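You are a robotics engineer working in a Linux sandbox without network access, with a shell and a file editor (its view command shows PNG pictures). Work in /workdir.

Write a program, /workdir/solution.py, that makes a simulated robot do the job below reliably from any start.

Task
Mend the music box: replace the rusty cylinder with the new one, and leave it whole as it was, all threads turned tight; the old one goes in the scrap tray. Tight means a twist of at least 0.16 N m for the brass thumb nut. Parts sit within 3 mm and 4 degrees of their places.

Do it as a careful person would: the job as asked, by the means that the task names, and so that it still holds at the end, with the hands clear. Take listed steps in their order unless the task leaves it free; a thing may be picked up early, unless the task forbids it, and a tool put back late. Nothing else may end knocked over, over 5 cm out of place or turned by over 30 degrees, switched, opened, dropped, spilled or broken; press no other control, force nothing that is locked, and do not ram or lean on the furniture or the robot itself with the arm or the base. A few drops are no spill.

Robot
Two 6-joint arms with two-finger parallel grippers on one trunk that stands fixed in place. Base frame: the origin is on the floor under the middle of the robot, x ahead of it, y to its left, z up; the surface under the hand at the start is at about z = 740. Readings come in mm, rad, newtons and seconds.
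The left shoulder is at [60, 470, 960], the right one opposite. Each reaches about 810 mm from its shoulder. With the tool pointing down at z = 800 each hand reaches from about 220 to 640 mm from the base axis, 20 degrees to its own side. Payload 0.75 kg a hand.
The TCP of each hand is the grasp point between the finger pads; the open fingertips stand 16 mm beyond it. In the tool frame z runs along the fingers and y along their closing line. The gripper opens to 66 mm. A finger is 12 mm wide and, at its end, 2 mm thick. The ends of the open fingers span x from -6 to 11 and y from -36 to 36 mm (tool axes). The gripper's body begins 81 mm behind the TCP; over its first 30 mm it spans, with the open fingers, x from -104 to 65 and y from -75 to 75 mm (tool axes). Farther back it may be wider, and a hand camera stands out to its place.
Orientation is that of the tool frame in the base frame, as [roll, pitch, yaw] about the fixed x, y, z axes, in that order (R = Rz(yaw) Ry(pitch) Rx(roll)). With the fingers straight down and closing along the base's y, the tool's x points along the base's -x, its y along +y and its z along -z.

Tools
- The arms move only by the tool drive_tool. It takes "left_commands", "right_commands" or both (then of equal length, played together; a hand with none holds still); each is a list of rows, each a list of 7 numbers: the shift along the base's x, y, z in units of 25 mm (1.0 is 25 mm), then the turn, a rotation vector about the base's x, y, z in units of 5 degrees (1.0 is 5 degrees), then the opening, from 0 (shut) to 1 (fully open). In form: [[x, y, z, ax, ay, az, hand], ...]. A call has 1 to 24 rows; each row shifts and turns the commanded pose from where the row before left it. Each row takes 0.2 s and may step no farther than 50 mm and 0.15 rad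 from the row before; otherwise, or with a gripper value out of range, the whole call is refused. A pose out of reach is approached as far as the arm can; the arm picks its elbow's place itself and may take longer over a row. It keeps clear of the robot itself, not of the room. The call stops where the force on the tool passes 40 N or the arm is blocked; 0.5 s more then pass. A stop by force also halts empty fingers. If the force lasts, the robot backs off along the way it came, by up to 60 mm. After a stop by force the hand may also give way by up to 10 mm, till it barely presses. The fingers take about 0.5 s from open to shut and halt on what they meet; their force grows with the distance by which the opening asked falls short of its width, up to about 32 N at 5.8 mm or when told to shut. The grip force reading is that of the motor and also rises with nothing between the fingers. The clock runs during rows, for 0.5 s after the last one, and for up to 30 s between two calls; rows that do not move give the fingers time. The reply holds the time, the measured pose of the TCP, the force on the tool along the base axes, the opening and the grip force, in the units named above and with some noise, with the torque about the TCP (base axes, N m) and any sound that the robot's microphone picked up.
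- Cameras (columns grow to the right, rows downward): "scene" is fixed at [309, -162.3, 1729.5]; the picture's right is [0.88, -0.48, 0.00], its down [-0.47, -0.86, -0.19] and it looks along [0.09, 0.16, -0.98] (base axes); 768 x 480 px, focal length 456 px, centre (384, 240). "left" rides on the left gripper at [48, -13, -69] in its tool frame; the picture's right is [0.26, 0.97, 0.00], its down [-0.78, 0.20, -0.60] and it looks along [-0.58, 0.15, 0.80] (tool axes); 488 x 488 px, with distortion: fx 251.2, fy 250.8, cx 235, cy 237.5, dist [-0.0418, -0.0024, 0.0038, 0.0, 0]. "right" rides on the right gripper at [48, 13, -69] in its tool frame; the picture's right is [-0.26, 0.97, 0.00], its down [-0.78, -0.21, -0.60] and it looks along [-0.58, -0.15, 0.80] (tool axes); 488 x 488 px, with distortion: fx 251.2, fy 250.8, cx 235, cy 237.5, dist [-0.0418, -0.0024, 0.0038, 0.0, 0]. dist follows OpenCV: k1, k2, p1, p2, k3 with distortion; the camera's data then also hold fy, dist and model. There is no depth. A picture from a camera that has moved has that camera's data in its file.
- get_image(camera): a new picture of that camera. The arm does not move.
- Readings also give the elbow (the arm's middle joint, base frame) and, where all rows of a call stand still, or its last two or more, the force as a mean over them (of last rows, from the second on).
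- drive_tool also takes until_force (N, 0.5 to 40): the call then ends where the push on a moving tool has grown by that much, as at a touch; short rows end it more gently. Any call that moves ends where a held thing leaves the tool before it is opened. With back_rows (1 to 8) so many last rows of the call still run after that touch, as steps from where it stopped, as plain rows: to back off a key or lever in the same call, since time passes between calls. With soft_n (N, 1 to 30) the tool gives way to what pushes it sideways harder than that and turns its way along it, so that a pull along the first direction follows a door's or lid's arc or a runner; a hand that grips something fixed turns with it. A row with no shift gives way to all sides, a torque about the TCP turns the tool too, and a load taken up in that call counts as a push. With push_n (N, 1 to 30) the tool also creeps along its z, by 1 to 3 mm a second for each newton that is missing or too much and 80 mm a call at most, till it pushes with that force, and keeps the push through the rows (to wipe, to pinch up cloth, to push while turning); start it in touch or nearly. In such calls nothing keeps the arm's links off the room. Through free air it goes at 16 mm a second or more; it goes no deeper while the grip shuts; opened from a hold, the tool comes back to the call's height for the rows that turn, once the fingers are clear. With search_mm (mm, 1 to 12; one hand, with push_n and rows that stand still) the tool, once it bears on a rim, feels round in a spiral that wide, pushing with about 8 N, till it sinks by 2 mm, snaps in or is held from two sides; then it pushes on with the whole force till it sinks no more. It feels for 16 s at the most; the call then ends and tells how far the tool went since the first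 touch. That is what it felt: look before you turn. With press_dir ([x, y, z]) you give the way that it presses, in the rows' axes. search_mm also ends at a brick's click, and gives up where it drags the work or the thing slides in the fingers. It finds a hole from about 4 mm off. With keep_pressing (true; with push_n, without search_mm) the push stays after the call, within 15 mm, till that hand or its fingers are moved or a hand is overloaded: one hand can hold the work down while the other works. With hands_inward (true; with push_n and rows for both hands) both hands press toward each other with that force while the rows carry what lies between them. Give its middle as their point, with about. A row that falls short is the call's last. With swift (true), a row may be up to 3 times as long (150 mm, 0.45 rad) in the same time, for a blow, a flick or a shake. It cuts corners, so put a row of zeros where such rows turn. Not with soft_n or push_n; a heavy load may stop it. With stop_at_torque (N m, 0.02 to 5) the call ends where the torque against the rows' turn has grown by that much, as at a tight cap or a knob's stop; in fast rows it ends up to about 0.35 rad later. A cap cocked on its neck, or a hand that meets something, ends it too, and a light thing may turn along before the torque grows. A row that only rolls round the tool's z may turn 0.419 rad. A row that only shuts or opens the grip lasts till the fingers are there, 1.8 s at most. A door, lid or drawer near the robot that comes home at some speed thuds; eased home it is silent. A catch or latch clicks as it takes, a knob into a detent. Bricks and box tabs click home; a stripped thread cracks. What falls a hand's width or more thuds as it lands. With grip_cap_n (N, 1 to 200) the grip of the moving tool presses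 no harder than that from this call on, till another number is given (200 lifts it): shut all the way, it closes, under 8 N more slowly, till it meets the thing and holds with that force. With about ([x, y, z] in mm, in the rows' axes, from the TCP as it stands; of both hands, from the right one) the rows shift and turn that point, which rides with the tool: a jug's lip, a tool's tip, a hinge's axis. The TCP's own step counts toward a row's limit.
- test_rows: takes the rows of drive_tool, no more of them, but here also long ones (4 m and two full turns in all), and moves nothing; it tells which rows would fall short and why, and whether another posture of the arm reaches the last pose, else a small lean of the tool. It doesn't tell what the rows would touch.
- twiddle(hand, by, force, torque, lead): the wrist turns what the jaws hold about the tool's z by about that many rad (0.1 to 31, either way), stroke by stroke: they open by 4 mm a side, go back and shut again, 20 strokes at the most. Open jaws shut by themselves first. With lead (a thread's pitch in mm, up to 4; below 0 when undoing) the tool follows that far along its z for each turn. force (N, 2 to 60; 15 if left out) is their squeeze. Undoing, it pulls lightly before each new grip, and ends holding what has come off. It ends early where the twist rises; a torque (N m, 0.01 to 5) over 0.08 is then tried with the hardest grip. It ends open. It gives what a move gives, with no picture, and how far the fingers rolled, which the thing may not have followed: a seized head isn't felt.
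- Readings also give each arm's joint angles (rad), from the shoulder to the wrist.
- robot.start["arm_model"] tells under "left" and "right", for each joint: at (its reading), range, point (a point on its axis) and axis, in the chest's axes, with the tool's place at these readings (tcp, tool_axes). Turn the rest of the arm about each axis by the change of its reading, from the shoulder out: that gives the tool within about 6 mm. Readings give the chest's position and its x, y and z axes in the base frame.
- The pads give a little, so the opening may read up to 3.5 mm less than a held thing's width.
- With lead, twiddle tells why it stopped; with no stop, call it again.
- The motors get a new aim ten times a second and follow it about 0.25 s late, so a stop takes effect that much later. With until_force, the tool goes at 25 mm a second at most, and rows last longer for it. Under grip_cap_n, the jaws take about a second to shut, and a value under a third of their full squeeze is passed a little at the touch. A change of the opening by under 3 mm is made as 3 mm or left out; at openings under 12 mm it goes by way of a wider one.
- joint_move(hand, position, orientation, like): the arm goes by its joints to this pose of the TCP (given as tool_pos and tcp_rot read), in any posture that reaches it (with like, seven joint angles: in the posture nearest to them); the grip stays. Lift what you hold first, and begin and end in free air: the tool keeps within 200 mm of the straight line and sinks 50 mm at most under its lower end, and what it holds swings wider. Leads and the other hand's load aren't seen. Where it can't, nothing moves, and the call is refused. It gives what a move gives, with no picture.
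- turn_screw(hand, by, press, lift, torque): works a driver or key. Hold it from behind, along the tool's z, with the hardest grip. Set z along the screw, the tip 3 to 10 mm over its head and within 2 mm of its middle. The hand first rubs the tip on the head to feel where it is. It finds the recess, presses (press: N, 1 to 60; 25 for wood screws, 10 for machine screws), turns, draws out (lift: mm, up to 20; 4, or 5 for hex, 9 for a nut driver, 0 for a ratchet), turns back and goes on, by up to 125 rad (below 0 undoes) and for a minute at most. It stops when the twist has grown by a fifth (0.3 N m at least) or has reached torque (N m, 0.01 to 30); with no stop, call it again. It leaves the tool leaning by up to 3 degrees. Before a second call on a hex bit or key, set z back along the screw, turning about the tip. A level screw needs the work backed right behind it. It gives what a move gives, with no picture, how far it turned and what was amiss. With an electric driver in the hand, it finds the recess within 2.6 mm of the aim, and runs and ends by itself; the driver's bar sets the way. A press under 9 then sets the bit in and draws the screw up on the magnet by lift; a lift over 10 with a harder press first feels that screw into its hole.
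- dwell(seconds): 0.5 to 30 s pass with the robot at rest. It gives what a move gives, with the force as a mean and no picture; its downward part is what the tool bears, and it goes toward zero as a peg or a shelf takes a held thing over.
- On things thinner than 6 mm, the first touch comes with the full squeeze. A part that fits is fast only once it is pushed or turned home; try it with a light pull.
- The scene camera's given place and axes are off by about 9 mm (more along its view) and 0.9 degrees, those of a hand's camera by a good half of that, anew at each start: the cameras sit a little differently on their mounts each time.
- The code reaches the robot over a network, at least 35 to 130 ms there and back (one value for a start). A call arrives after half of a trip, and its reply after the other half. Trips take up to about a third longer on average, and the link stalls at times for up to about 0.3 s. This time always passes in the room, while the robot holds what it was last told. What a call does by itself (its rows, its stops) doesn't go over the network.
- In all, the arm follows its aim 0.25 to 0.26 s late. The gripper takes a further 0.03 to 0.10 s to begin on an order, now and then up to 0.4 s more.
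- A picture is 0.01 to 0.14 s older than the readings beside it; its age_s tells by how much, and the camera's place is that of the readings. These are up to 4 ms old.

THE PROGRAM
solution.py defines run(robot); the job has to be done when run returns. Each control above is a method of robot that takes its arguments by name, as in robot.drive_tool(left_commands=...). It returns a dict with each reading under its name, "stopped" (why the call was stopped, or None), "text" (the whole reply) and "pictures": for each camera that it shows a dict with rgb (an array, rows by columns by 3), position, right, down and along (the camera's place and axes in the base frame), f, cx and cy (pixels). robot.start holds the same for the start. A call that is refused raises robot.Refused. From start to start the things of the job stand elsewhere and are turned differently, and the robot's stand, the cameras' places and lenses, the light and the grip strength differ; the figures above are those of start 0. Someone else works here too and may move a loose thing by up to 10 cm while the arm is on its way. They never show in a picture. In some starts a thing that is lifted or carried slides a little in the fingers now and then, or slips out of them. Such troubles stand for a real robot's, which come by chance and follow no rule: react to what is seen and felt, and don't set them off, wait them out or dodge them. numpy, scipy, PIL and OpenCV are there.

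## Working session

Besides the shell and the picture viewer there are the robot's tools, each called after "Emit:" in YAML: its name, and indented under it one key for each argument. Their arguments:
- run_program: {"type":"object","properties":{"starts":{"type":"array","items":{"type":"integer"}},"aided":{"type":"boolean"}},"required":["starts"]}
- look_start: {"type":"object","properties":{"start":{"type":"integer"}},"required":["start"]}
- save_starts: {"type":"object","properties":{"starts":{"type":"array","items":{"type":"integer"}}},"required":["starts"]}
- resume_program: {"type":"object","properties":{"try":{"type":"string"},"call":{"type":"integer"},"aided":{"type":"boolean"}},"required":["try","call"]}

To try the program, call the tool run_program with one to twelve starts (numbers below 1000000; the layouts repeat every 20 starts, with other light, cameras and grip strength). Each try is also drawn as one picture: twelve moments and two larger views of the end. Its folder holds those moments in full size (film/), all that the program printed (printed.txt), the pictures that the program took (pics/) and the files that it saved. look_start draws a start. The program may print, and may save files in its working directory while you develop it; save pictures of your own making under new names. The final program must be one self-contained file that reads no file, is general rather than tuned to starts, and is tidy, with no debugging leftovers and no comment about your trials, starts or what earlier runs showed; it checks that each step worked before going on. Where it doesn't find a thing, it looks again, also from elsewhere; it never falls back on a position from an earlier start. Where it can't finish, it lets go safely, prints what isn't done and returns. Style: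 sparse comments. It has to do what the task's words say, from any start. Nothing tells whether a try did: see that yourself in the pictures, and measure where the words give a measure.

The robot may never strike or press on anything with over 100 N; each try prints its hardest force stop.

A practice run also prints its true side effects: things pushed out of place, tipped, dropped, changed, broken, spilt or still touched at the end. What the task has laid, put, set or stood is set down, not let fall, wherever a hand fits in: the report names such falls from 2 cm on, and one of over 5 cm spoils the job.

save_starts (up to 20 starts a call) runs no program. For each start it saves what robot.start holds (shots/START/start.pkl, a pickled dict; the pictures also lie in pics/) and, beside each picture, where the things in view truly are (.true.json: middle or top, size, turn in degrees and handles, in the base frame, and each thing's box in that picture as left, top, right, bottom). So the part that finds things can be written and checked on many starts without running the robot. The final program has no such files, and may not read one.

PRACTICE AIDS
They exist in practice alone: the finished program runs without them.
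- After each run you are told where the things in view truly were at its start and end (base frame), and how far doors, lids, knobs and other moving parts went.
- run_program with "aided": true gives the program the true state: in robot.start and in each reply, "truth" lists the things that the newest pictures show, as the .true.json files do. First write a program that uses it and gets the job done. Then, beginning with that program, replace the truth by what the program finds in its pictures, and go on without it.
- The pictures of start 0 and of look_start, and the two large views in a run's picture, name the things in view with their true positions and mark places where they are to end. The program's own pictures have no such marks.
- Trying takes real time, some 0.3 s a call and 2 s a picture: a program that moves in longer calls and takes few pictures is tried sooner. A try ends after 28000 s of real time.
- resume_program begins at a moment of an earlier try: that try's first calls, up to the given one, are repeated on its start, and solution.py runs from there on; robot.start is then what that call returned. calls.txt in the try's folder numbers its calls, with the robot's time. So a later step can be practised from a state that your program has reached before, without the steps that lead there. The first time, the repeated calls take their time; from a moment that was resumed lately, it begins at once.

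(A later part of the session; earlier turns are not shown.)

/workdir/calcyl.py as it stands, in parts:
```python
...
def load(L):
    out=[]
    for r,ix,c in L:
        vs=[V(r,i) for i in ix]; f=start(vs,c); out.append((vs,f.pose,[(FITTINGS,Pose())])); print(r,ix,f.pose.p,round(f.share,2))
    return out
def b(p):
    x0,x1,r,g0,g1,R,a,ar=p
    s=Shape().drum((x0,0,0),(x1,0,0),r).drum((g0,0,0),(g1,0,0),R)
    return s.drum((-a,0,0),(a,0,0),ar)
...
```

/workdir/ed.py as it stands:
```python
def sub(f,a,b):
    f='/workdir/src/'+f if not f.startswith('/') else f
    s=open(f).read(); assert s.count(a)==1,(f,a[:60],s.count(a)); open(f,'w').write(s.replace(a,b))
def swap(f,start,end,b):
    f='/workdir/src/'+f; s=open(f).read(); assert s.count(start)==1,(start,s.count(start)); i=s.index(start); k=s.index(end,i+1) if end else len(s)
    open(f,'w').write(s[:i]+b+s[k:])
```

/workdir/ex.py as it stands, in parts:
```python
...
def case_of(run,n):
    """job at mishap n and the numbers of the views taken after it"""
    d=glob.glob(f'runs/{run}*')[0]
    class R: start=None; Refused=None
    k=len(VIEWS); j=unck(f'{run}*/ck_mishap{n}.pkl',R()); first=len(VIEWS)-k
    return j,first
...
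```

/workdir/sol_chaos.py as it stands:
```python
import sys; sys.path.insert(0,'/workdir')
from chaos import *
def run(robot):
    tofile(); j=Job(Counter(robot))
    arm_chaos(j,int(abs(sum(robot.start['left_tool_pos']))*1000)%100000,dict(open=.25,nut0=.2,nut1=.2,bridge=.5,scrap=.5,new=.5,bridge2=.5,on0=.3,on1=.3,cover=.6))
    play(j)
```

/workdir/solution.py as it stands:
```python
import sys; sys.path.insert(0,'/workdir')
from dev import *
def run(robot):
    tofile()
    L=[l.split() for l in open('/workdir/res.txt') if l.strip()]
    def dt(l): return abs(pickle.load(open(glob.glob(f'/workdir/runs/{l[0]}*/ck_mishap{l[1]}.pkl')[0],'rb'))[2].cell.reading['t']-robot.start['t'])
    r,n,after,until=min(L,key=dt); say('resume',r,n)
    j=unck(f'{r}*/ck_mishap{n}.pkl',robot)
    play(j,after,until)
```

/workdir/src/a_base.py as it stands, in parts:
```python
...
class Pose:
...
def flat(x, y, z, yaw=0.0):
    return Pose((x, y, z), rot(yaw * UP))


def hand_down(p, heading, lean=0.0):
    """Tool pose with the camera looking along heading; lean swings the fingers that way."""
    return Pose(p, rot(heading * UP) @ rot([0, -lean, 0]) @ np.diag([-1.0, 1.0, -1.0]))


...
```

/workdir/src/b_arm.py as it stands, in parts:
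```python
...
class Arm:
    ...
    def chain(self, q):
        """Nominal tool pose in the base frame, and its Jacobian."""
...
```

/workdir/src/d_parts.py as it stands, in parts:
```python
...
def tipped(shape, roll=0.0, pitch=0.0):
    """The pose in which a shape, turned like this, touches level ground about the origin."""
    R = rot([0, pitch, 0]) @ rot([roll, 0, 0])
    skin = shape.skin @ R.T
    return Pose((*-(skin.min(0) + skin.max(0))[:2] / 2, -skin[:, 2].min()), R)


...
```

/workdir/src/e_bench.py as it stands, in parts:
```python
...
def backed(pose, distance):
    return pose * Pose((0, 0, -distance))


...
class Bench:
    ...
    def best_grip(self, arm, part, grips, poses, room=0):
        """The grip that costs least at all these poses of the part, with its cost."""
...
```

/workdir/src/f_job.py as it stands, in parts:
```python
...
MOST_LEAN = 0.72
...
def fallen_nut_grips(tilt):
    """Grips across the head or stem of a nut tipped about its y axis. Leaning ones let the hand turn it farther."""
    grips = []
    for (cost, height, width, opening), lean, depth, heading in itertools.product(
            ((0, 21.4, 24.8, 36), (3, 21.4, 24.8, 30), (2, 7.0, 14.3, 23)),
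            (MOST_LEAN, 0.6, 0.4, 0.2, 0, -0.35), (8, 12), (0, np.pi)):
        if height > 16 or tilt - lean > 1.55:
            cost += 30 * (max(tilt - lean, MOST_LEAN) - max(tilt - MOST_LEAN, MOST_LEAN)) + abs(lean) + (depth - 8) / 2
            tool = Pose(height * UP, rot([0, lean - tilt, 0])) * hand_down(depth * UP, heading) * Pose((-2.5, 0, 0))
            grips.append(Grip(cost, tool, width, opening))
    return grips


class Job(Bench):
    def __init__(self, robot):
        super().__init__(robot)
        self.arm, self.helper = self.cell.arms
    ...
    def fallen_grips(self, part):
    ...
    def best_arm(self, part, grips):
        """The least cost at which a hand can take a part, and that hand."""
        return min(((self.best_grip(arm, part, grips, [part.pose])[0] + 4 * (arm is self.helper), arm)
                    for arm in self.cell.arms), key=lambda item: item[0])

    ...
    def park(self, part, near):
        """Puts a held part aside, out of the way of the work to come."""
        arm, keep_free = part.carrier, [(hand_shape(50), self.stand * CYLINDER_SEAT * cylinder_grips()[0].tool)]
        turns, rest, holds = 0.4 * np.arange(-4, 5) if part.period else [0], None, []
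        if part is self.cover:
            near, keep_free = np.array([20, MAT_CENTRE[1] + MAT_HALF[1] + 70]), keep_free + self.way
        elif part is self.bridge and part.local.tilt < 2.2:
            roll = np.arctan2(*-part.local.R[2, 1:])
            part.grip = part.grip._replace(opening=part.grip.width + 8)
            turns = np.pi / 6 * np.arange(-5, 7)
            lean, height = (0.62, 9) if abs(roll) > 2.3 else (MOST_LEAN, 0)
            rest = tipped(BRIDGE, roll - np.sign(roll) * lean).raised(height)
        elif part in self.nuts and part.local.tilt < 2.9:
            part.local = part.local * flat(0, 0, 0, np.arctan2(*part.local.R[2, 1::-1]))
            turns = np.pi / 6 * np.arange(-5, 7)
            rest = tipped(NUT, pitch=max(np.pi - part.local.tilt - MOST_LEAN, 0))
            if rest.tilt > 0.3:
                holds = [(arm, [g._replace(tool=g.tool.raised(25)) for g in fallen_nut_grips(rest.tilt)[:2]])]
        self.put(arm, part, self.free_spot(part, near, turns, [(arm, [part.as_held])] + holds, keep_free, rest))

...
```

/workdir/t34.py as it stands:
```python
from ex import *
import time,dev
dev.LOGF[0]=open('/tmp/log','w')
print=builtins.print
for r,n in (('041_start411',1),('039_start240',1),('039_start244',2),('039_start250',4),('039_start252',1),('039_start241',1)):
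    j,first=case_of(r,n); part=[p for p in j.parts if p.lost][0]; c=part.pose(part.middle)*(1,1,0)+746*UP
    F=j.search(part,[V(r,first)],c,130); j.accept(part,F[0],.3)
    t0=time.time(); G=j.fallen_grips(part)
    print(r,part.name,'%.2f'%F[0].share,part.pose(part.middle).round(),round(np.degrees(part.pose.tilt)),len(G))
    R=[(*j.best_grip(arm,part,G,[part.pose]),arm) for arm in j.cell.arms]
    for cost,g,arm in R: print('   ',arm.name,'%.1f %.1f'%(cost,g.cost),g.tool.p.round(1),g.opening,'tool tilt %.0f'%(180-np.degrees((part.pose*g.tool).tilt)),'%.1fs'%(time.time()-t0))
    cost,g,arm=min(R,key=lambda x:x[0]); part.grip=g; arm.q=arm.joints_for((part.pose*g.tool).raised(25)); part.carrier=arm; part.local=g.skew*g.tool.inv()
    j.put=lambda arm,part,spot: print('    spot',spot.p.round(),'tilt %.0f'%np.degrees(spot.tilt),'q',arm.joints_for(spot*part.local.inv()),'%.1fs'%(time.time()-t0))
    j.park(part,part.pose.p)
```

```bash
cd /workdir; grep -v "fit v" runs/048_start241/log.txt | head -50 | cut -c1-150; cat ex.py
```

```text
resume 039_start241 1
  c345 t460 l n1 p   29.9   88.2  896.4 tilt 0.8 q5  2.54 op 30.0 F   0.7  -1.4  -0.1 Tz -0.03 
  c346 t462 l n5 p   31.3   86.5  935.8 tilt 0.3 q5  2.53 op 30.0 F   0.5  -0.1  -1.6 Tz -0.02 
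  c347 t463 l n2 p   31.9   85.9  959.2 tilt 0.2 q5  2.53 op 66.0 F   0.1  -0.4  -2.6 Tz -0.04 
 > find l thumb nut  
 > travel l [ 33.   97.4 910.1]
  c348 t468 l n23 p   32.3   99.1  909.5 tilt 3.6 q5 -0.07 op 66.0 F  -3.0   2.7   0.6 Tz  0.02 
  look v54 grid 3437 0.99 [-0.17  0.44  0.02 -0.08 -0.04 -0.  ]
 > travel l [  0.7  64.3 891.2]
  c350 t472 l n2 p    0.1   60.0  895.3 tilt 10.9 q5 -0.08 op 66.0 F  -4.7   4.5  -0.7 Tz -0.03 
  look v55 grid 4083 0.99 [ 0.07 -0.2  -0.1  -0.    0.05  0.04]
 > travel l [-30.4  75.6 897.8]
  c352 t476 l n12 p  -30.1   77.2  898.7 tilt 16.1 q5  1.27 op 66.0 F   2.8  -4.1  -0.3 Tz  0.02 
  look v56 grid 2331 1.00 [ 0.07  0.02 -0.04  0.06 -0.07 -0.09]
 > travel l [ -9.4  68.8 897.9]
  c354 t483 l n24 p   -6.3   68.6  902.2 tilt 15.9 q5 -1.37 op 66.0 F  -0.7   0.0   0.1 Tz -0.06 
  c355 t484 l n1 p   -6.4   68.3  901.1 tilt 16.0 q5 -1.39 op 66.0 F  -1.2   1.7   0.1 Tz  0.02 
  look v57 grid 2939 0.95 [-0.1  -0.44 -0.35  0.03 -0.05  0.04]
! examine thumb nut n185 0.33 t180 [-24.28  68.35 804.65]
 > travel l [107.2  31.3 856.2]
  c357 t488 l n12 p  104.9   31.2  854.0 tilt 24.9 q5 -0.08 op 66.0 F  -3.1   3.4   0.3 Tz  0.02 
  look v58 grid 3052 0.97 [-0.39 -0.41  0.18  0.11 -0.07  0.06]
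 > travel l [ 92.5  13.2 856.1]
  c359 t491 l n7 p   91.6   14.1  855.1 tilt 25.3 q5  0.75 op 66.0 F  -4.6   4.9   0.3 Tz -0.05 
  look v59 grid 3658 0.98 [-0.22  0.04 -0.23 -0.01 -0.11 -0.02]
 > travel l [132.9  34.9 856.1]
  c361 t495 l n11 p  135.1   35.1  855.8 tilt 25.2 q5 -0.86 op 66.0 F  -4.9   4.7  -0.8 Tz  0.04 
  look v60 grid 2357 0.98 [-0.39 -0.07  0.25  0.02 -0.11  0.11]
! examine thumb nut n623 0.49 t90 [135.83  -7.96 759.  ]
! found thumb nut [135.83  -7.96 759.  ] tilt 90
 > pick l thumb nut 
 > reach_for l thumb nut  
Traceback (most recent call last):
  File "/workdir/dev.py", line 117, in g
    try: return step()
                ~~~~^^
  File "/workdir/src/f_job.py", line 59, in <lambda>
    ('undo the second thumb nut', lambda: self.unscrew(second)),
                                          ~~~~~~~~~~~~^^^^^^^^
  File "/workdir/src/f_job.py", line 316, in unscrew
    self.fetch(self.arm, nut, NUT_GRIPS)
    ~~~~~~~~~~^^^^^^^^^^^^^^^^^^^^^^^^^^
  File "/workdir/src/f_job.py", line 140, in fetch
    self.stand_up(part, grips)
    ~~~~~~~~~~~~~^^^^^^^^^^^^^
  File "/workdir/src/f_job.py", line 181, in stand_up
    self.pick(self.best_arm(part, grips)[1], part, grips)
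    ~~~~~~~~~^^^^^^^^^^^^^^^^^^^^^^^^^^^^^^^^^^^^^^^^^^^^
  File "/workdir/dev.py", line 72, in g
    r=f(self,*a,**k)
from calcyl import *
import re
def case_of(run,n):
    """job at mishap n and the numbers of the views taken after it"""
    d=glob.glob(f'runs/{run}*')[0]
    class R: start=None; Refused=None
    k=len(VIEWS); j=unck(f'{run}*/ck_mishap{n}.pkl',R()); first=len(VIEWS)-k
    return j,first
if __name__=='__main__':
  for d in sorted(glob.glob('runs/039*'))+['runs/041_start411']:
    L=open(d+'/log.txt').read().split('\n'); n=0
    for i,l in enumerate(L):
        if l.startswith('! mishap'):
            n+=1
            if 'slipped' in l:
                j,first=case_of(d[5:],n); p=[p for p in j.parts if p.lost][0]
                f=next((x for x in L[i+1:] if x.startswith(('! found','! mishap'))),'-')
                print(d[5:],n,'v',first,p.name,(j.case.pose.inv()*p.pose).p.round(),f[:70])
```

```bash
cd /workdir; cat > /tmp/e.py <<'E'
import sys; sys.path.insert(0,'/workdir')
from ed import *
sub('f_job.py',"""            grips.append(Grip(cost, tool, width, opening))
    return grips
""","""            grips.append(Grip(cost, tool, width, opening))
    # Taken by its two ends, a lying nut cannot be stood up, but it can be fetched from far off.
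    for depth, side in itertools.product((8, 12), (-1, 1)) if 1 < tilt < 1.9 else ():
        tool = Pose(13.4 * UP, rot([0, -np.pi / 2, 0])) * hand_down((0, 0, 0), side * np.pi / 2, 0.25)
        grips.append(Grip(14 + depth, backed(tool, depth) * Pose((-2.5, 0, 0)), 26.6, 38))
    return grips
""")
sub('f_job.py',"""            rest = tipped(NUT, pitch=max(np.pi - part.local.tilt - MOST_LEAN, 0))
""","""            by_ends = abs(part.local.R[1, 2]) > 0.9
            rest = tipped(NUT, pitch=max(np.pi - part.local.tilt - MOST_LEAN * (not by_ends), 0))
""")
E
python3 /tmp/e.py; sed -i "s/for r,n in (.*/for r,n in (('039_start241',1),):/" t34.py; python3 t34.py; cat res.txt
```

```text
039_start241 thumb nut 0.46 [133.  -5. 759.] 90 300
    left 36.6 28.6 [-11.5   3.5   9.5] 23 tool tilt 17 0.1s
    right inf 0.7 [-4.4  0.  28.6] 36 tool tilt 41 0.1s
    spot [126. 261. 752.] tilt 49 q [ 0.61  0.97  1.17 -0.8   1.32  2.07] 53.2s
039_start240 1 nut1 bridge
039_start250 4 new bridge2
039_start252 1 nut1 bridge
039_start241 1 nut0 nut1
039_start243 6 back end
```

```bash
cd /workdir; python3 - <<'E'
import sys; sys.path.insert(0,'/workdir')
from ed import *
sub('f_job.py',"(MOST_LEAN, 0.6, 0.4, 0.2, 0, -0.35)","(MOST_LEAN, 0.6, 0.4, 0.2, 0, -0.35, -0.65)")
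E
cat > t36.py <<'E'
from ex import *
import time,dev,cProfile
dev.LOGF[0]=open('/tmp/log','w')
print=builtins.print
j,first=case_of('039_start241',1); part=[p for p in j.parts if p.lost][0]; part.lost=False
print([a.foot for a in j.cell.arms])
for xy in ((136,-8),(160,0),(175,-30)):
 for tilt in (0,1.231,np.pi/2,np.pi):
  out=[]
  for yaw in (np.arange(8)*np.pi/4 if 0<tilt<3 else [0]):
    part.set(flat(*xy,746,yaw)*tipped(NUT,pitch=tilt)); G=j.fallen_grips(part)
    c,arm=j.best_arm(part,G); g=j.best_grip(arm,part,G,[part.pose])[1]
    out.append('%s%.0f%s'%(arm.name[0],c,'*' if g.width==26.6 else ''))
  print(xy,round(tilt,1),*out)
E
python3 t36.py
```

```text
[array([-368.24,  415.52]), array([-321.97, -528.03])]
(136, -8) 0 l5
(136, -8) 1.2 l37 l30 l40 l24 l21 r15 r16 r39
(136, -8) 1.6 l40 r57 l47 r42 l28 r19 r19 r42
(136, -8) 3.1 l10
(160, 0) 0 l2
(160, 0) 1.2 l37 l99 l19 l6 l16 r10 l37 l39
(160, 0) 1.6 l44 l29* l23 l11 l21 r11 l44 l46
(160, 0) 3.1 l8
(175, -30) 0 l6
(175, -30) 1.2 l48 r49 l97 l8 r27 r9 l46 l48
(175, -30) 1.6 r53 r53 r103 l11 r25 r9 l49 r44*
(175, -30) 3.1 l7
```

```bash
cd /workdir; python3 - <<'E'
import sys; sys.path.insert(0,'/workdir')
from ed import *
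swap('f_job.py',"    # Taken by its two ends","    return grips","")
sub('f_job.py',"""            by_ends = abs(part.local.R[1, 2]) > 0.9
""","")
sub('f_job.py',"MOST_LEAN * (not by_ends)","MOST_LEAN")
E
python3 t36.py; sed -n 30,45p src/f_job.py
```

```text
[array([-368.24,  415.52]), array([-321.97, -528.03])]
(136, -8) 0 l5
(136, -8) 1.2 l37 l30 l40 l24 l21 r15 r16 r39
(136, -8) 1.6 l40 r57 l47 r42 l28 r19 r19 r42
(136, -8) 3.1 l10
(160, 0) 0 l2
(160, 0) 1.2 l37 l99 l19 l6 l16 r10 l37 l39
(160, 0) 1.6 l44 l35 l23 l11 l21 r11 l44 l46
(160, 0) 3.1 l8
(175, -30) 0 l6
(175, -30) 1.2 l48 r49 l97 l8 r27 r9 l46 l48
(175, -30) 1.6 r53 r53 r103 l11 r25 r9 l49 l50
(175, -30) 3.1 l7
        grips.append(Grip(cost, tool, width, width + room, backed(beam, depth).inv() * tool))
    return grips


def fallen_nut_grips(tilt):
    """Grips across the head or stem of a nut tipped about its y axis. Leaning ones let the hand turn it farther."""
    grips = []
    for (cost, height, width, opening), lean, depth, heading in itertools.product(
            ((0, 21.4, 24.8, 36), (3, 21.4, 24.8, 30), (2, 7.0, 14.3, 23)),
            (MOST_LEAN, 0.6, 0.4, 0.2, 0, -0.35, -0.65), (8, 12), (0, np.pi)):
        if height > 16 or tilt - lean > 1.55:
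            cost += 30 * (max(tilt - lean, MOST_LEAN) - max(tilt - MOST_LEAN, MOST_LEAN)) + abs(lean) + (depth - 8) / 2
            tool = Pose(height * UP, rot([0, lean - tilt, 0])) * hand_down(depth * UP, heading) * Pose((-2.5, 0, 0))
            grips.append(Grip(cost, tool, width, opening))
    return grips
```

Emit:
resume_program:
  try: "039_start241"
  call: 344
  aided: true

```text
start 241: the program ran to its end; ended at 736 s after 171 calls; force stops 0; side effects: none; picture: runs/050_start241/film.png
truly, at the start (base frame, mm): walnut music box case middle [409.0, 54.0, 788.0], turned -76.0 degrees; new cylinder middle [342.0, -181.0, 760.0], turned 147.0 degrees; steel bridge middle [418.0, 67.0, 830.0], turned -76.0 degrees; glazed cover middle [407.0, 65.0, 832.0], turned -76.0 degrees; brass thumb nut middle [399.0, 147.0, 836.0], turned -76.0 degrees; brass thumb nut middle [438.0, -12.0, 836.0], turned -76.0 degrees; rusty cylinder middle [418.0, 67.0, 815.0], turned -76.0 degrees; scrap tray top [483.0, -210.0, 750.0], turned -92.0 degrees; blue craft board middle [407.0, 55.0, 755.0], turned -92.0 degrees; scrap tray middle [483.0, -210.0, 759.0], turned -92.0 degrees
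truly, at the end (base frame, mm): walnut music box case middle [388.0, 136.0, 788.0], turned -77.0 degrees; new cylinder middle [342.0, -181.0, 761.0], turned 147.0 degrees; steel bridge middle [398.0, 149.0, 830.0], turned -77.0 degrees; glazed cover middle [448.0, 580.0, 787.0], turned -7.0 degrees; brass thumb nut middle [483.0, 242.0, 759.0], turned -70.0 degrees; rusty cylinder middle [398.0, 149.0, 815.0], turned -77.0 degrees; scrap tray top [482.0, -209.0, 750.0], turned -92.0 degrees; blue craft board middle [407.0, 56.0, 755.0], turned -92.0 degrees; music box leaflet middle [725.0, 38.0, 873.0], turned -87.0 degrees; scrap tray middle [482.0, -209.0, 759.0], turned -92.0 degrees
resume 039_start241 1
done 515 736.1 cpu 82 MB 169
```

```bash
cd /workdir; cp -r src src_bak050; cp sol_chaos.py solution.py
```

```text
(no output)
```

Emit:
run_program:
  starts: [253,254,255,256,257,258,259,260]
  aided: true

```text
start 253: the program ran to its end; ended at 1391 s after 1083 calls; force stops 0; side effects: none; picture: runs/051_start253/film.png
truly, at the start (base frame, mm): walnut music box case middle [493.0, 255.0, 788.0], turned -62.0 degrees; new cylinder middle [378.0, -158.0, 767.0], turned -90.0 degrees; steel bridge middle [499.0, 270.0, 830.0], turned -62.0 degrees; glazed cover middle [488.0, 264.0, 832.0], turned -62.0 degrees; brass thumb nut middle [461.0, 342.0, 836.0], turned -62.0 degrees; brass thumb nut middle [537.0, 197.0, 836.0], turned -62.0 degrees; rusty cylinder middle [499.0, 270.0, 815.0], turned -62.0 degrees; scrap tray top [543.0, -179.0, 750.0], turned -90.0 degrees; blue craft board middle [457.0, 83.0, 755.0], turned -90.0 degrees; scrap tray middle [543.0, -179.0, 759.0], turned -90.0 degrees
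truly, at the end (base frame, mm): walnut music box case middle [491.0, 255.0, 788.0], turned -62.0 degrees; new cylinder middle [497.0, 270.0, 815.0], turned -62.0 degrees; steel bridge middle [497.0, 269.0, 830.0], turned -62.0 degrees; glazed cover middle [485.0, 264.0, 832.0], turned -62.0 degrees; brass thumb nut middle [458.0, 342.0, 836.0], turned 16.0 degrees; brass thumb nut middle [535.0, 197.0, 836.0], turned 5.0 degrees; rusty cylinder middle [542.0, -180.0, 765.0], turned -89.0 degrees; scrap tray middle [543.0, -179.0, 759.0], turned -90.0 degrees; blue craft board middle [457.0, 83.0, 755.0], turned -90.0 degrees
--- drop new at [-106.  -11.  853.] in case [ 116. -217.  107.] call 483
! mishap in new Failed('the new cylinder has slipped from the fingers') call 483
--- drop bridge2 at [ 47. 236. 854.] in case [-31.  34. 108.] call 558
! mishap in bridge2 Failed('the bridge has slipped from the fingers') call 558
--- drop on0 at [  5. 274. 855.] in case [-84.  14. 109.] call 669
! mishap in on0 Failed('the thumb nut has slipped from the fingers') call 669
done 1083 1390.9 cpu 95 MB 182

start 254: the program ran to its end; ended at 1391 s after 1072 calls; force stops 0; side effects: none; picture: runs/051_start254/film.png
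truly, at the start (base frame, mm): walnut music box case middle [417.0, 97.0, 788.0], turned -68.0 degrees; new cylinder middle [279.0, -179.0, 767.0], turned -89.0 degrees; steel bridge middle [424.0, 111.0, 830.0], turned -68.0 degrees; glazed cover middle [413.0, 107.0, 832.0], turned -68.0 degrees; brass thumb nut middle [394.0, 187.0, 836.0], turned -68.0 degrees; brass thumb nut middle [455.0, 35.0, 836.0], turned -68.0 degrees; rusty cylinder middle [424.0, 111.0, 815.0], turned -68.0 degrees; scrap tray top [444.0, -199.0, 750.0], turned -89.0 degrees; scrap tray middle [444.0, -199.0, 759.0], turned -89.0 degrees; blue craft board middle [357.0, 62.0, 755.0], turned -89.0 degrees; music box leaflet middle [704.0, 123.0, 873.0], turned -77.0 degrees
truly, at the end (base frame, mm): walnut music box case middle [418.0, 99.0, 788.0], turned -68.0 degrees; new cylinder middle [426.0, 114.0, 815.0], turned -68.0 degrees; steel bridge middle [426.0, 113.0, 830.0], turned 112.0 degrees; glazed cover middle [415.0, 108.0, 832.0], turned -68.0 degrees; brass thumb nut middle [395.0, 189.0, 836.0], turned -37.0 degrees; brass thumb nut middle [456.0, 37.0, 836.0], turned -20.0 degrees; rusty cylinder middle [443.0, -198.0, 765.0], turned -91.0 degrees; scrap tray top [444.0, -199.0, 750.0], turned -89.0 degrees; scrap tray middle [444.0, -199.0, 759.0], turned -89.0 degrees; blue craft board middle [357.0, 62.0, 755.0], turned -89.0 degrees; keepsake box middle [545.0, -550.0, 764.0], turned -90.0 degrees
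--- drop scrap at [   7. -128.  818.] in case [ 193. -103.   72.] call 412
! mishap in scrap Failed('the rusty cylinder has slipped from the fingers') call 412
--- drop new at [-42. -53. 801.] in case [ 106. -121.   55.] call 477
! mishap in new Failed('the new cylinder has slipped from the fingers') call 477
--- drop bridge2 at [ 65. 238. 849.] in case [-124.   87.  103.] call 552
! mishap in bridge2 Failed('the bridge has slipped from the fingers') call 552
--- drop on0 at [  8. 270. 853.] in case [-175.   45.  107.] call 671
! mishap in on0 Failed('the thumb nut has slipped from the fingers') call 671
done 1072 1390.6 cpu 93 MB 187

start 255: the program ran to its end; ended at 1262 s after 1014 calls; force stops 0; side effects: none; picture: runs/051_start255/film.png
truly, at the start (base frame, mm): walnut music box case middle [439.0, 102.0, 788.0], turned -37.0 degrees; new cylinder middle [361.0, -274.0, 760.0], turned -104.0 degrees; steel bridge middle [438.0, 118.0, 830.0], turned -37.0 degrees; glazed cover middle [431.0, 109.0, 832.0], turned -37.0 degrees; brass thumb nut middle [372.0, 167.0, 836.0], turned -37.0 degrees; brass thumb nut middle [504.0, 69.0, 836.0], turned -37.0 degrees; rusty cylinder middle [438.0, 118.0, 815.0], turned -37.0 degrees; scrap tray top [492.0, -254.0, 750.0], turned -90.0 degrees; blue craft board middle [407.0, 8.0, 755.0], turned -90.0 degrees; scrap tray middle [492.0, -254.0, 759.0], turned -90.0 degrees; music box leaflet middle [723.0, -33.0, 873.0], turned -96.0 degrees
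truly, at the end (base frame, mm): walnut music box case middle [439.0, 103.0, 788.0], turned -38.0 degrees; new cylinder middle [438.0, 119.0, 815.0], turned -38.0 degrees; steel bridge middle [437.0, 120.0, 830.0], turned -38.0 degrees; glazed cover middle [430.0, 109.0, 832.0], turned -37.0 degrees; brass thumb nut middle [373.0, 169.0, 836.0], turned -15.0 degrees; brass thumb nut middle [503.0, 69.0, 836.0], turned -15.0 degrees; rusty cylinder middle [490.0, -253.0, 765.0], turned 90.0 degrees; scrap tray top [491.0, -254.0, 750.0], turned -90.0 degrees; scrap tray middle [491.0, -254.0, 759.0], turned -90.0 degrees; blue craft board middle [407.0, 8.0, 755.0], turned -90.0 degrees
--- drop scrap at [-22. 135. 857.] in case [  1. -15. 111.] call 380
! mishap in scrap Failed('the rusty cylinder has slipped from the fingers') call 380
--- drop bridge2 at [ -8. 158. 849.] in case [ -1.  12. 103.] call 556
! mishap in bridge2 Failed('the bridge has slipped from the fingers') call 556
done 1014 1262.2 cpu 75 MB 182

start 256: the program ran to its end; ended at 696 s after 542 calls; force stops 0; side effects: none; picture: runs/051_start256/film.png
truly, at the start (base frame, mm): walnut music box case middle [471.0, 39.0, 788.0], turned -107.0 degrees; new cylinder middle [312.0, -207.0, 767.0], turned -92.0 degrees; steel bridge middle [485.0, 45.0, 830.0], turned -107.0 degrees; glazed cover middle [474.0, 49.0, 832.0], turned -107.0 degrees; brass thumb nut middle [509.0, 124.0, 836.0], turned -107.0 degrees; brass thumb nut middle [462.0, -33.0, 836.0], turned -107.0 degrees; rusty cylinder middle [485.0, 45.0, 815.0], turned -107.0 degrees; scrap tray top [476.0, -235.0, 750.0], turned -92.0 degrees; scrap tray middle [476.0, -235.0, 759.0], turned -92.0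 degrees; blue craft board middle [401.0, 30.0, 755.0], turned -92.0 degrees; music box leaflet middle [743.0, -83.0, 873.0], turned -91.0 degrees
truly, at the end (base frame, mm): walnut music box case middle [402.0, 202.0, 788.0], turned -106.0 degrees; new cylinder middle [312.0, -206.0, 767.0], turned -92.0 degrees; steel bridge middle [416.0, 209.0, 830.0], turned -106.0 degrees; glazed cover middle [443.0, 554.0, 787.0], turned -176.0 degrees; brass thumb nut middle [447.0, 400.0, 759.0], turned 13.0 degrees; brass thumb nut middle [393.0, 130.0, 836.0], turned -106.0 degrees; rusty cylinder middle [416.0, 208.0, 815.0], turned -106.0 degrees; scrap tray top [476.0, -234.0, 750.0], turned -92.0 degrees; scrap tray middle [476.0, -234.0, 759.0], turned -92.0 degrees; blue craft board middle [401.0, 31.0, 755.0], turned -92.0 degrees
--- drop nut0 at [ 32. 320. 823.] in case [-133.    2.   77.] call 254
! mishap in nut0 Failed('the thumb nut has slipped from the fingers') call 254
! mishap in nut1 Refused('row 1 steps farther than a row can; nothing moved') call 412
! mishap in nut1 Refused('row 1 steps farther than a row can; nothing moved') call 437
! mishap in nut1 Refused('row 1 steps farther than a row can; nothing moved') call 462
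! mishap in nut1 Refused('row 1 steps farther than a row can; nothing moved') call 486
! mishap in nut1 Refused('row 1 steps farther than a row can; nothing moved') call 512
! mishap in nut1 Refused('row 1 steps farther than a row can; nothing moved') call 537
FAILED in nut1 Failed('row 1 steps farther than a row can; nothing moved') call 537

start 257: the program ran to its end; ended at 1602 s after 423 calls; force stops 0; side effects: none; picture: runs/051_start257/film.png
truly, at the start (base frame, mm): walnut music box case middle [396.0, 47.0, 788.0], turned -94.0 degrees; new cylinder middle [347.0, -201.0, 760.0], turned -157.0 degrees; steel bridge middle [409.0, 57.0, 830.0], turned -94.0 degrees; glazed cover middle [397.0, 58.0, 832.0], turned -94.0 degrees; brass thumb nut middle [415.0, 139.0, 836.0], turned -94.0 degrees; brass thumb nut middle [403.0, -25.0, 836.0], turned -94.0 degrees; rusty cylinder middle [409.0, 57.0, 815.0], turned -94.0 degrees; scrap tray top [487.0, -232.0, 750.0], turned -89.0 degrees; blue craft board middle [396.0, 28.0, 755.0], turned -89.0 degrees; scrap tray middle [487.0, -232.0, 759.0], turned -89.0 degrees; music box leaflet middle [737.0, 56.0, 873.0], turned -93.0 degrees
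truly, at the end (base frame, mm): walnut music box case middle [396.0, 47.0, 788.0], turned -94.0 degrees; new cylinder middle [347.0, -201.0, 761.0], turned -157.0 degrees; steel bridge middle [409.0, 57.0, 830.0], turned -94.0 degrees; glazed cover middle [374.0, 77.0, 833.0], turned -95.0 degrees; brass thumb nut middle [415.0, 139.0, 836.0], turned -94.0 degrees; brass thumb nut middle [403.0, -25.0, 836.0], turned -94.0 degrees; rusty cylinder middle [409.0, 57.0, 815.0], turned -94.0 degrees; scrap tray top [487.0, -232.0, 750.0], turned -89.0 degrees; scrap tray middle [487.0, -232.0, 759.0], turned -89.0 degrees; blue craft board middle [396.0, 28.0, 755.0], turned -89.0 degrees
--- drop open at [  7.  87. 882.] in case [-47.  -0. 136.] call 58
! mishap in open Failed('the cover has slipped from the fingers') call 58
FAILED in open Failed('the cover is not to be found') call 422

start 258: the program ran to its end; ended at 1527 s after 1216 calls; force stops 0; side effects: tune nut was dropped, not set down; tune nut was dropped, not set down; tune cover was dropped, not set down; picture: runs/051_start258/film.png
truly, at the start (base frame, mm): walnut music box case middle [473.0, 114.0, 788.0], turned -132.0 degrees; new cylinder middle [372.0, -260.0, 767.0], turned -90.0 degrees; steel bridge middle [489.0, 114.0, 830.0], turned -132.0 degrees; glazed cover middle [480.0, 122.0, 832.0], turned -132.0 degrees; brass thumb nut middle [544.0, 175.0, 836.0], turned -132.0 degrees; brass thumb nut middle [435.0, 53.0, 836.0], turned -132.0 degrees; rusty cylinder middle [489.0, 114.0, 815.0], turned -132.0 degrees; scrap tray top [531.0, -241.0, 750.0], turned -118.0 degrees; blue craft board middle [451.0, -20.0, 755.0], turned -90.0 degrees; scrap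 tray middle [531.0, -241.0, 759.0], turned -118.0 degrees
truly, at the end (base frame, mm): walnut music box case middle [483.0, 119.0, 788.0], turned -131.0 degrees; new cylinder middle [499.0, 118.0, 815.0], turned -131.0 degrees; steel bridge middle [500.0, 118.0, 830.0], turned -131.0 degrees; glazed cover middle [491.0, 126.0, 832.0], turned -131.0 degrees; brass thumb nut middle [554.0, 180.0, 836.0], turned 78.0 degrees; brass thumb nut middle [445.0, 57.0, 836.0], turned -56.0 degrees; rusty cylinder middle [530.0, -238.0, 765.0], turned -118.0 degrees; scrap tray top [531.0, -241.0, 750.0], turned -118.0 degrees; scrap tray middle [531.0, -241.0, 759.0], turned -118.0 degrees; blue craft board middle [450.0, -19.0, 755.0], turned -90.0 degrees
--- drop open at [ 25. 431. 874.] in case [-204. -192.  128.] call 61
! mishap in open Failed('the cover has slipped from the fingers') call 61
! mishap in nut0 Failed('the thumb nut has slipped from the fingers') call 269
! mishap in nut0 Failed('the thumb nut has slipped from the fingers') call 312
--- drop nut0 at [149. 404. 853.] in case [-169.   36.  107.] call 353
! mishap in nut0 Failed('the thumb nut has slipped from the fingers') call 353
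--- drop scrap at [-148.   36.  873.] in case [302.  63. 127.] call 546
! mishap in scrap Failed('the rusty cylinder has slipped from the fingers') call 546
--- drop new at [-98. 107. 868.] in case [216.  53. 122.] call 649
! mishap in new Failed('the new cylinder has slipped from the fingers') call 649
--- drop on1 at [-59. 351. 865.] in case [  8. -82. 119.] call 914
! mishap in on1 Failed('the thumb nut has slipped from the fingers') call 914
--- drop cover at [ 28. 401. 877.] in case [-175. -173.  131.] call 1162
! mishap in cover Failed('the cover has slipped from the fingers') call 1162
done 1216 1527.0 cpu 132 MB 187

start 259: the program ran to its end; ended at 1831 s after 979 calls; force stops 0; side effects: none; picture: runs/051_start259/film.png
truly, at the start (base frame, mm): walnut music box case middle [487.0, 146.0, 788.0], turned -94.0 degrees; new cylinder middle [334.0, -258.0, 767.0], turned -89.0 degrees; steel bridge middle [500.0, 156.0, 830.0], turned -94.0 degrees; glazed cover middle [488.0, 157.0, 832.0], turned -94.0 degrees; brass thumb nut middle [505.0, 238.0, 836.0], turned -94.0 degrees; brass thumb nut middle [494.0, 74.0, 836.0], turned -94.0 degrees; rusty cylinder middle [500.0, 156.0, 815.0], turned -94.0 degrees; blue craft board middle [411.0, -17.0, 755.0], turned -89.0 degrees; scrap tray middle [500.0, -278.0, 759.0], turned -89.0 degrees; music box leaflet middle [753.0, -19.0, 873.0], turned -99.0 degrees
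truly, at the end (base frame, mm): walnut music box case middle [423.0, 212.0, 788.0], turned -94.0 degrees; new cylinder middle [436.0, 221.0, 815.0], turned -94.0 degrees; steel bridge middle [436.0, 222.0, 830.0], turned -94.0 degrees; glazed cover middle [427.0, 497.0, 787.0], turned -2.0 degrees; brass thumb nut middle [468.0, 366.0, 759.0], turned 60.0 degrees; brass thumb nut middle [321.0, 316.0, 759.0], turned 158.0 degrees; rusty cylinder middle [500.0, -277.0, 765.0], turned 91.0 degrees; scrap tray top [504.0, -278.0, 750.0], turned -89.0 degrees; scrap tray middle [504.0, -278.0, 759.0], turned -89.0 degrees; blue craft board middle [411.0, -17.0, 755.0], turned -89.0 degrees
--- drop bridge at [132. 236. 849.] in case [  3. 116. 103.] call 359
! mishap in bridge Failed('the bridge has slipped from the fingers') call 359
--- drop scrap at [-74.   4. 811.] in case [252. -70.  65.] call 459
! mishap in scrap Failed('the rusty cylinder has slipped from the fingers') call 459
--- drop bridge2 at [ 30. 245. 853.] in case [  2.  13. 107.] call 606
! mishap in bridge2 Failed('the bridge has slipped from the fingers') call 606
! mishap in bridge2 Failed('the right hand does not get round the bridge') call 826
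--- drop on0 at [ 60. 354. 853.] in case [-108.   34.  107.] call 925
! mishap in on0 Failed('the thumb nut has slipped from the fingers') call 925
! mishap in on0 Failed('there is no room to put the thumb nut down') call 960
FAILED in on0 Failed('there is no room to put the thumb nut down') call 960

start 260: the program ran to its end; ended at 1677 s after 846 calls; force stops 0; side effects: tune drum on the floor; picture: runs/051_start260/film.png
truly, at the start (base frame, mm): walnut music box case middle [416.0, 78.0, 788.0], turned -99.0 degrees; new cylinder middle [311.0, -214.0, 767.0], turned -90.0 degrees; steel bridge middle [429.0, 86.0, 830.0], turned -99.0 degrees; glazed cover middle [417.0, 88.0, 832.0], turned -99.0 degrees; brass thumb nut middle [443.0, 167.0, 836.0], turned -99.0 degrees; brass thumb nut middle [416.0, 5.0, 836.0], turned -99.0 degrees; rusty cylinder middle [429.0, 86.0, 815.0], turned -99.0 degrees; scrap tray top [476.0, -235.0, 750.0], turned -90.0 degrees; blue craft board middle [389.0, 26.0, 755.0], turned -90.0 degrees; scrap tray middle [476.0, -235.0, 759.0], turned -90.0 degrees
truly, at the end (base frame, mm): walnut music box case middle [351.0, 194.0, 788.0], turned -102.0 degrees; steel bridge middle [480.0, 312.0, 758.0], turned -92.0 degrees; glazed cover middle [408.0, 540.0, 787.0], turned -176.0 degrees; brass thumb nut middle [382.0, 421.0, 759.0], turned 138.0 degrees; brass thumb nut middle [341.0, 373.0, 759.0], turned 148.0 degrees; rusty cylinder middle [476.0, -233.0, 765.0], turned 91.0 degrees; scrap tray top [476.0, -235.0, 750.0], turned -90.0 degrees; scrap tray middle [476.0, -235.0, 759.0], turned -90.0 degrees; blue craft board middle [389.0, 27.0, 755.0], turned -90.0 degrees; keepsake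 box middle [595.0, -550.0, 764.0], turned -90.0 degrees
--- drop open at [ 29. 325. 874.] in case [-249.  -43.  128.] call 57
! mishap in open Failed('the cover has slipped from the fingers') call 57
! mishap in open Failed('the cover has slipped from the fingers') call 84
! mishap in bridge Failed('the bridge has slipped from the fingers') call 404
--- drop scrap at [-44. -99. 815.] in case [282.  52.  69.] call 544
! mishap in scrap Failed('the rusty cylinder has slipped from the fingers') call 544
--- drop new at [-41. 146. 872.] in case [ 42.   3. 126.] call 647
! mishap in new Failed('the new cylinder has slipped from the fingers') call 647
FAILED in new Failed('the new cylinder is not to be found') call 845
```

```bash
cd /workdir; L=runs/051_start256/log.txt; n=$(grep -n "Traceback" $L | sed -n 2p | cut -d: -f1); sed -n "$((n-22)),$((n+40))p" $L | cut -c1-170
```

```text
  c396 t564 l n1 p  -11.6  108.1  859.0 tilt 0.1 q5 -2.64 op 36.0 F   0.7  -0.4   0.9 Tz -0.01 
  c397 t565 l n1 p  -11.7  108.3  857.5 tilt 0.1 q5 -2.64 op 36.0 F   0.5  -0.7   1.0 Tz -0.01 
  c398 t565 l n1 p  -11.8  108.3  855.9 tilt 0.1 q5 -2.64 op 36.0 F  -0.1  -1.1   1.6 Tz -0.02 
  c399 t566 l n1 p  -11.6  108.0  855.0 tilt 0.1 q5 -2.64 op 36.0 F   0.8  -0.8   0.8 Tz -0.05 
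  c400 t567 l n1 p  -12.1  108.9  853.1 tilt 0.1 q5 -2.64 op 36.0 F   0.2  -1.1   0.7 Tz -0.03 
 < creep left 0.6
  c401 t568 l n1 p  -12.2  109.0  852.9 tilt 0.1 q5 -2.64 op 36.0 F   0.9  -1.3   1.3 Tz -0.01 
  c402 t569 l n5 p  -11.6  108.0  869.8 tilt 0.3 q5 -2.64 op 36.0 F   0.8  -0.4  -2.5 Tz  0.00 
  look v88 grid 2991 0.99 [-0.14 -0.14  0.28  0.07 -0.02  0.  ]
   fit v88 case     s1.5 share 0.50 n 202 d  -0.2   0.1   0.0 |   0.0   0.0   0.3
   fit v88 thumb nu s0.5 share 0.60 n 172 d   0.4   0.0   1.2 |   0.0   0.0   0.0
  c404 t570 l n2 p  -11.6  110.0  863.9 tilt 0.1 q5 -2.65 op 36.0 F   0.9  -0.6   1.0 Tz  0.02 
 > creep l [-11.2 108.8 853.1]    
  c405 t571 l n1 p  -11.5  110.2  860.4 tilt 0.1 q5 -2.65 op 36.0 F  -1.0  -0.2   1.1 Tz  0.02 
  c406 t572 l n1 p  -10.8  109.4  858.2 tilt 0.1 q5 -2.65 op 36.0 F   0.5   0.1   1.9 Tz  0.00 
  c407 t573 l n1 p  -10.7  109.3  856.1 tilt 0.1 q5 -2.65 op 36.0 F   0.4  -0.1   0.9 Tz -0.01 
  c408 t573 l n1 p  -10.8  109.3  855.4 tilt 0.1 q5 -2.65 op 36.0 F   0.6  -1.1   1.5 Tz  0.00 
  c409 t574 l n1 p  -11.1  109.6  854.5 tilt 0.1 q5 -2.65 op 36.0 F   2.5   0.1   0.6 Tz -0.03 
  c410 t575 l n1 p  -11.5  110.0  853.0 tilt 0.1 q5 -2.65 op 36.0 F   0.6   0.1   1.4 Tz  0.02 
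 < creep left -0.0
  c411 t576 l n1 p  -11.8  109.4  852.7 tilt 0.2 q5 -2.64 op 25.0 F  -1.8   1.5   3.7 Tz -0.02 
height 0.5917157496204482
Traceback (most recent call last):
  File "/workdir/dev.py", line 117, in g
    try: return step()
                ~~~~^^
  File "/workdir/src/f_job.py", line 59, in <lambda>
    ('undo the second thumb nut', lambda: self.unscrew(second)),
                                          ~~~~~~~~~~~~^^^^^^^^
  File "/workdir/src/f_job.py", line 314, in unscrew
    self.turn_off(nut)
    ~~~~~~~~~~~~~^^^^^
  File "/workdir/src/f_job.py", line 324, in turn_off
    arm.roll(STROKE)
    ~~~~~~~~^^^^^^^^
  File "/workdir/src/b_arm.py", line 189, in roll
    stopped = self.drive([row] * min(n - i, 24), **options)['stopped']
              ~~~~~~~~~~^^^^^^^^^^^^^^^^^^^^^^^^^^^^^^^^^^^
  File "/workdir/chaos.py", line 28, in drive
    if not st['in'] or not st['armed'] or self.grip: return d0(self,rows,**o)
                                                            ~~^^^^^^^^^^^^^^^
  File "/workdir/src/b_arm.py", line 127, in drive
    return self.call('drive_tool', **{f'{self.name}_commands': rows}, **options)
           ~~~~~~~~~^^^^^^^^^^^^^^^^^^^^^^^^^^^^^^^^^^^^^^^^^^^^^^^^^^^^^^^^^^^^
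  File "/workdir/dev.py", line 72, in g
    r=f(self,*a,**k)
  File "/workdir/src/b_arm.py", line 119, in call
    self.cell.reading = getattr(self.cell.robot, method)(**arguments)
                        ~~~~~~~~~~~~~~~~~~~~~~~~~~~~~~~~^^^^^^^^^^^^^
  File "/workdir/dev.py", line 54, in g
    s.n+=1; r=f(**a)
              ~^^^^^
Refused: row 1 steps farther than a row can; nothing moved

! mishap in nut1 Refused('row 1 steps farther than a row can; nothing moved') call 412
== checkpoint mishap2 call 412 t 575.8
Starting the step over: row 1 steps farther than a row can; nothing moved
  c413 t577 l n1 p  -11.6  109.8  852.8 tilt 0.3 q5 -2.65 op 37.1 F  -1.1   1.0  -0.5 Tz  0.00 
```

```bash
cd /workdir; cat > t37.py <<'E'
from ex import *
import sys
print=builtins.print
for d in sys.argv[1:]:
    out=[]
    for f in glob.glob(f'runs/{d}*/ck_*.pkl'):
        n,nv,j=pickle.load(open(f,'rb')); a=j.cell.left
        z=a.chain(a.q+DROOP+a.slack)[0].R[:,2]
        out.append((n,f.split('ck_')[1][:-4],np.degrees(np.linalg.norm(z-a.aim_R[:,2]))))
    print(d,' '.join('%s:%.2f'%(b[:7],c) for a,b,c in sorted(out)))
E
python3 t37.py 051_start253 051_start254 051_start255 051_start256 051_start258 051_start259 051_start260 041_start405 041_start407 041_start412 041_start404; grep -n "short\|stopp" runs/051_start256/calls.txt | head -5;  awk '$1 ~ /^c[0-9]/ && NF>19' runs/051_start256/log.txt | head
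```

```text
051_start253 survey:0.20 open:0.22 slid:0.22 nut0:0.30 nut1:0.91 bridge:0.10 scrap:0.24 mishap1:0.46 new:0.16 mishap2:0.28 bridge2:0.25 mishap3:0.41 on0:0.14 back:0.74 on1:0.74 cover:0.95 end:1.18
051_start254 survey:0.32 open:0.86 slid:0.30 nut0:0.44 nut1:0.37 bridge:0.13 mishap1:0.30 scrap:0.30 mishap2:0.30 new:0.19 mishap3:0.21 bridge2:0.26 mishap4:0.61 on0:0.26 on1:1.15 back:0.78 cover:0.65 end:1.67
051_start255 survey:0.43 open:0.07 slid:0.39 nut0:0.79 nut1:0.08 bridge:0.45 mishap1:0.60 scrap:0.44 new:0.17 mishap2:0.61 bridge2:0.11 on0:1.01 on1:1.61 back:1.69 cover:1.58 end:2.61
051_start256 survey:0.16 open:0.03 slid:0.49 mishap1:0.94 nut0:32.81 mishap2:32.98 mishap3:32.95 mishap4:33.16 mishap5:32.74 mishap6:33.06 fail:33.02 mishap7:33.02
051_start258 survey:0.46 mishap1:0.49 open:0.29 slid:0.34 mishap2:1.45 mishap3:0.83 mishap4:1.00 nut0:1.44 nut1:0.72 bridge:0.82 mishap5:0.92 scrap:1.07 mishap6:0.21 new:1.07 bridge2:0.79 on0:0.73 mishap7:0.70 on1:1.42 back:2.19 mishap8:1.27 cover:1.15 end:1.71
051_start259 survey:0.16 open:0.56 slid:0.11 nut0:0.44 nut1:0.48 mishap1:0.13 bridge:0.60 mishap2:0.19 scrap:0.19 new:0.05 mishap3:0.79 mishap4:0.03 bridge2:0.17 mishap5:0.87 fail:0.37 mishap6:0.37
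051_start260 survey:0.43 mishap1:0.23 mishap2:0.69 open:0.91 slid:0.93 nut0:1.54 nut1:1.71 mishap3:1.40 bridge:2.17 mishap4:2.14 scrap:2.14 mishap5:0.93 fail:1.87
041_start405 survey:0.30 open:0.80 slid:0.80 nut0:0.54 nut1:0.63 bridge:0.48 scrap:0.68 new:0.35 bridge2:0.50 on0:0.96 back:0.78 on1:0.78 mishap1:1.10 cover:1.33 end:1.25
041_start407 survey:0.13 open:0.37 slid:0.46 nut0:0.42 nut1:0.56 bridge:0.57 scrap:0.81 mishap1:0.81 mishap2:1.58 mishap3:2.96 new:3.07 bridge2:2.95 on0:2.64 mishap4:3.00 on1:2.70 back:2.72 cover:2.58 end:3.57
041_start412 survey:0.25 open:0.64 slid:0.64 nut0:0.68 nut1:0.31 bridge:0.45 scrap:0.39 new:0.15 bridge2:0.35 on0:0.69 mishap1:1.26 back:1.58 on1:1.58 cover:1.65 end:1.78
041_start404 survey:0.82 open:0.35 slid:0.35 nut0:0.13 nut1:0.63 bridge:0.19 scrap:0.59 new:0.67 bridge2:0.18 on0:0.62 back:0.42 on1:0.42 cover:0.84 end:1.12
  c1 t3 l n13 p -121.1  340.2 1031.2 tilt 10.7 q5  0.33 op 66.1 F   1.8  -0.9   2.3 Tz  0.01 
  c2 t4 l n2 p -121.1  340.3 1031.1 tilt 10.7 q5  0.33 op 66.1 F   1.8  -1.1   0.3 Tz -0.03 
  c4 t6 l n7 p  -98.5  229.4 1037.5 tilt 12.1 q5  0.61 op 66.1 F  -2.8   1.3  -1.8 Tz  0.01 
  c5 t7 l n2 p  -98.6  229.2 1037.5 tilt 12.4 q5  0.61 op 66.1 F  -2.3   1.1  -1.5 Tz -0.01 
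  c7 t10 r n8 p -132.5 -325.7 1030.3 tilt 11.4 q5  0.57 op 66.1 F   2.7   2.1   0.5 Tz -0.02 
  c8 t11 r n2 p -132.7 -325.9 1030.3 tilt 11.4 q5  0.57 op 66.1 F   2.2   1.2   0.4 Tz  0.01 
  c10 t13 r n7 p -111.1 -214.0 1038.8 tilt 11.6 q5  0.78 op 66.1 F  -2.2  -3.0  -2.7 Tz -0.03 
  c11 t14 r n2 p -111.0 -213.9 1038.9 tilt 11.6 q5  0.78 op 66.1 F  -2.2  -2.1  -1.0 Tz -0.02 
  c13 t16 r n8 p   25.5 -226.0  952.4 tilt 11.4 q5 -0.07 op 66.1 F  -4.0  -1.7  -0.8 Tz  0.04 
  c15 t18 r n6 p  111.0 -248.7  903.8 tilt 11.8 q5 -0.08 op 66.1 F  -5.5  -2.7  -0.5 Tz  0.02 
```

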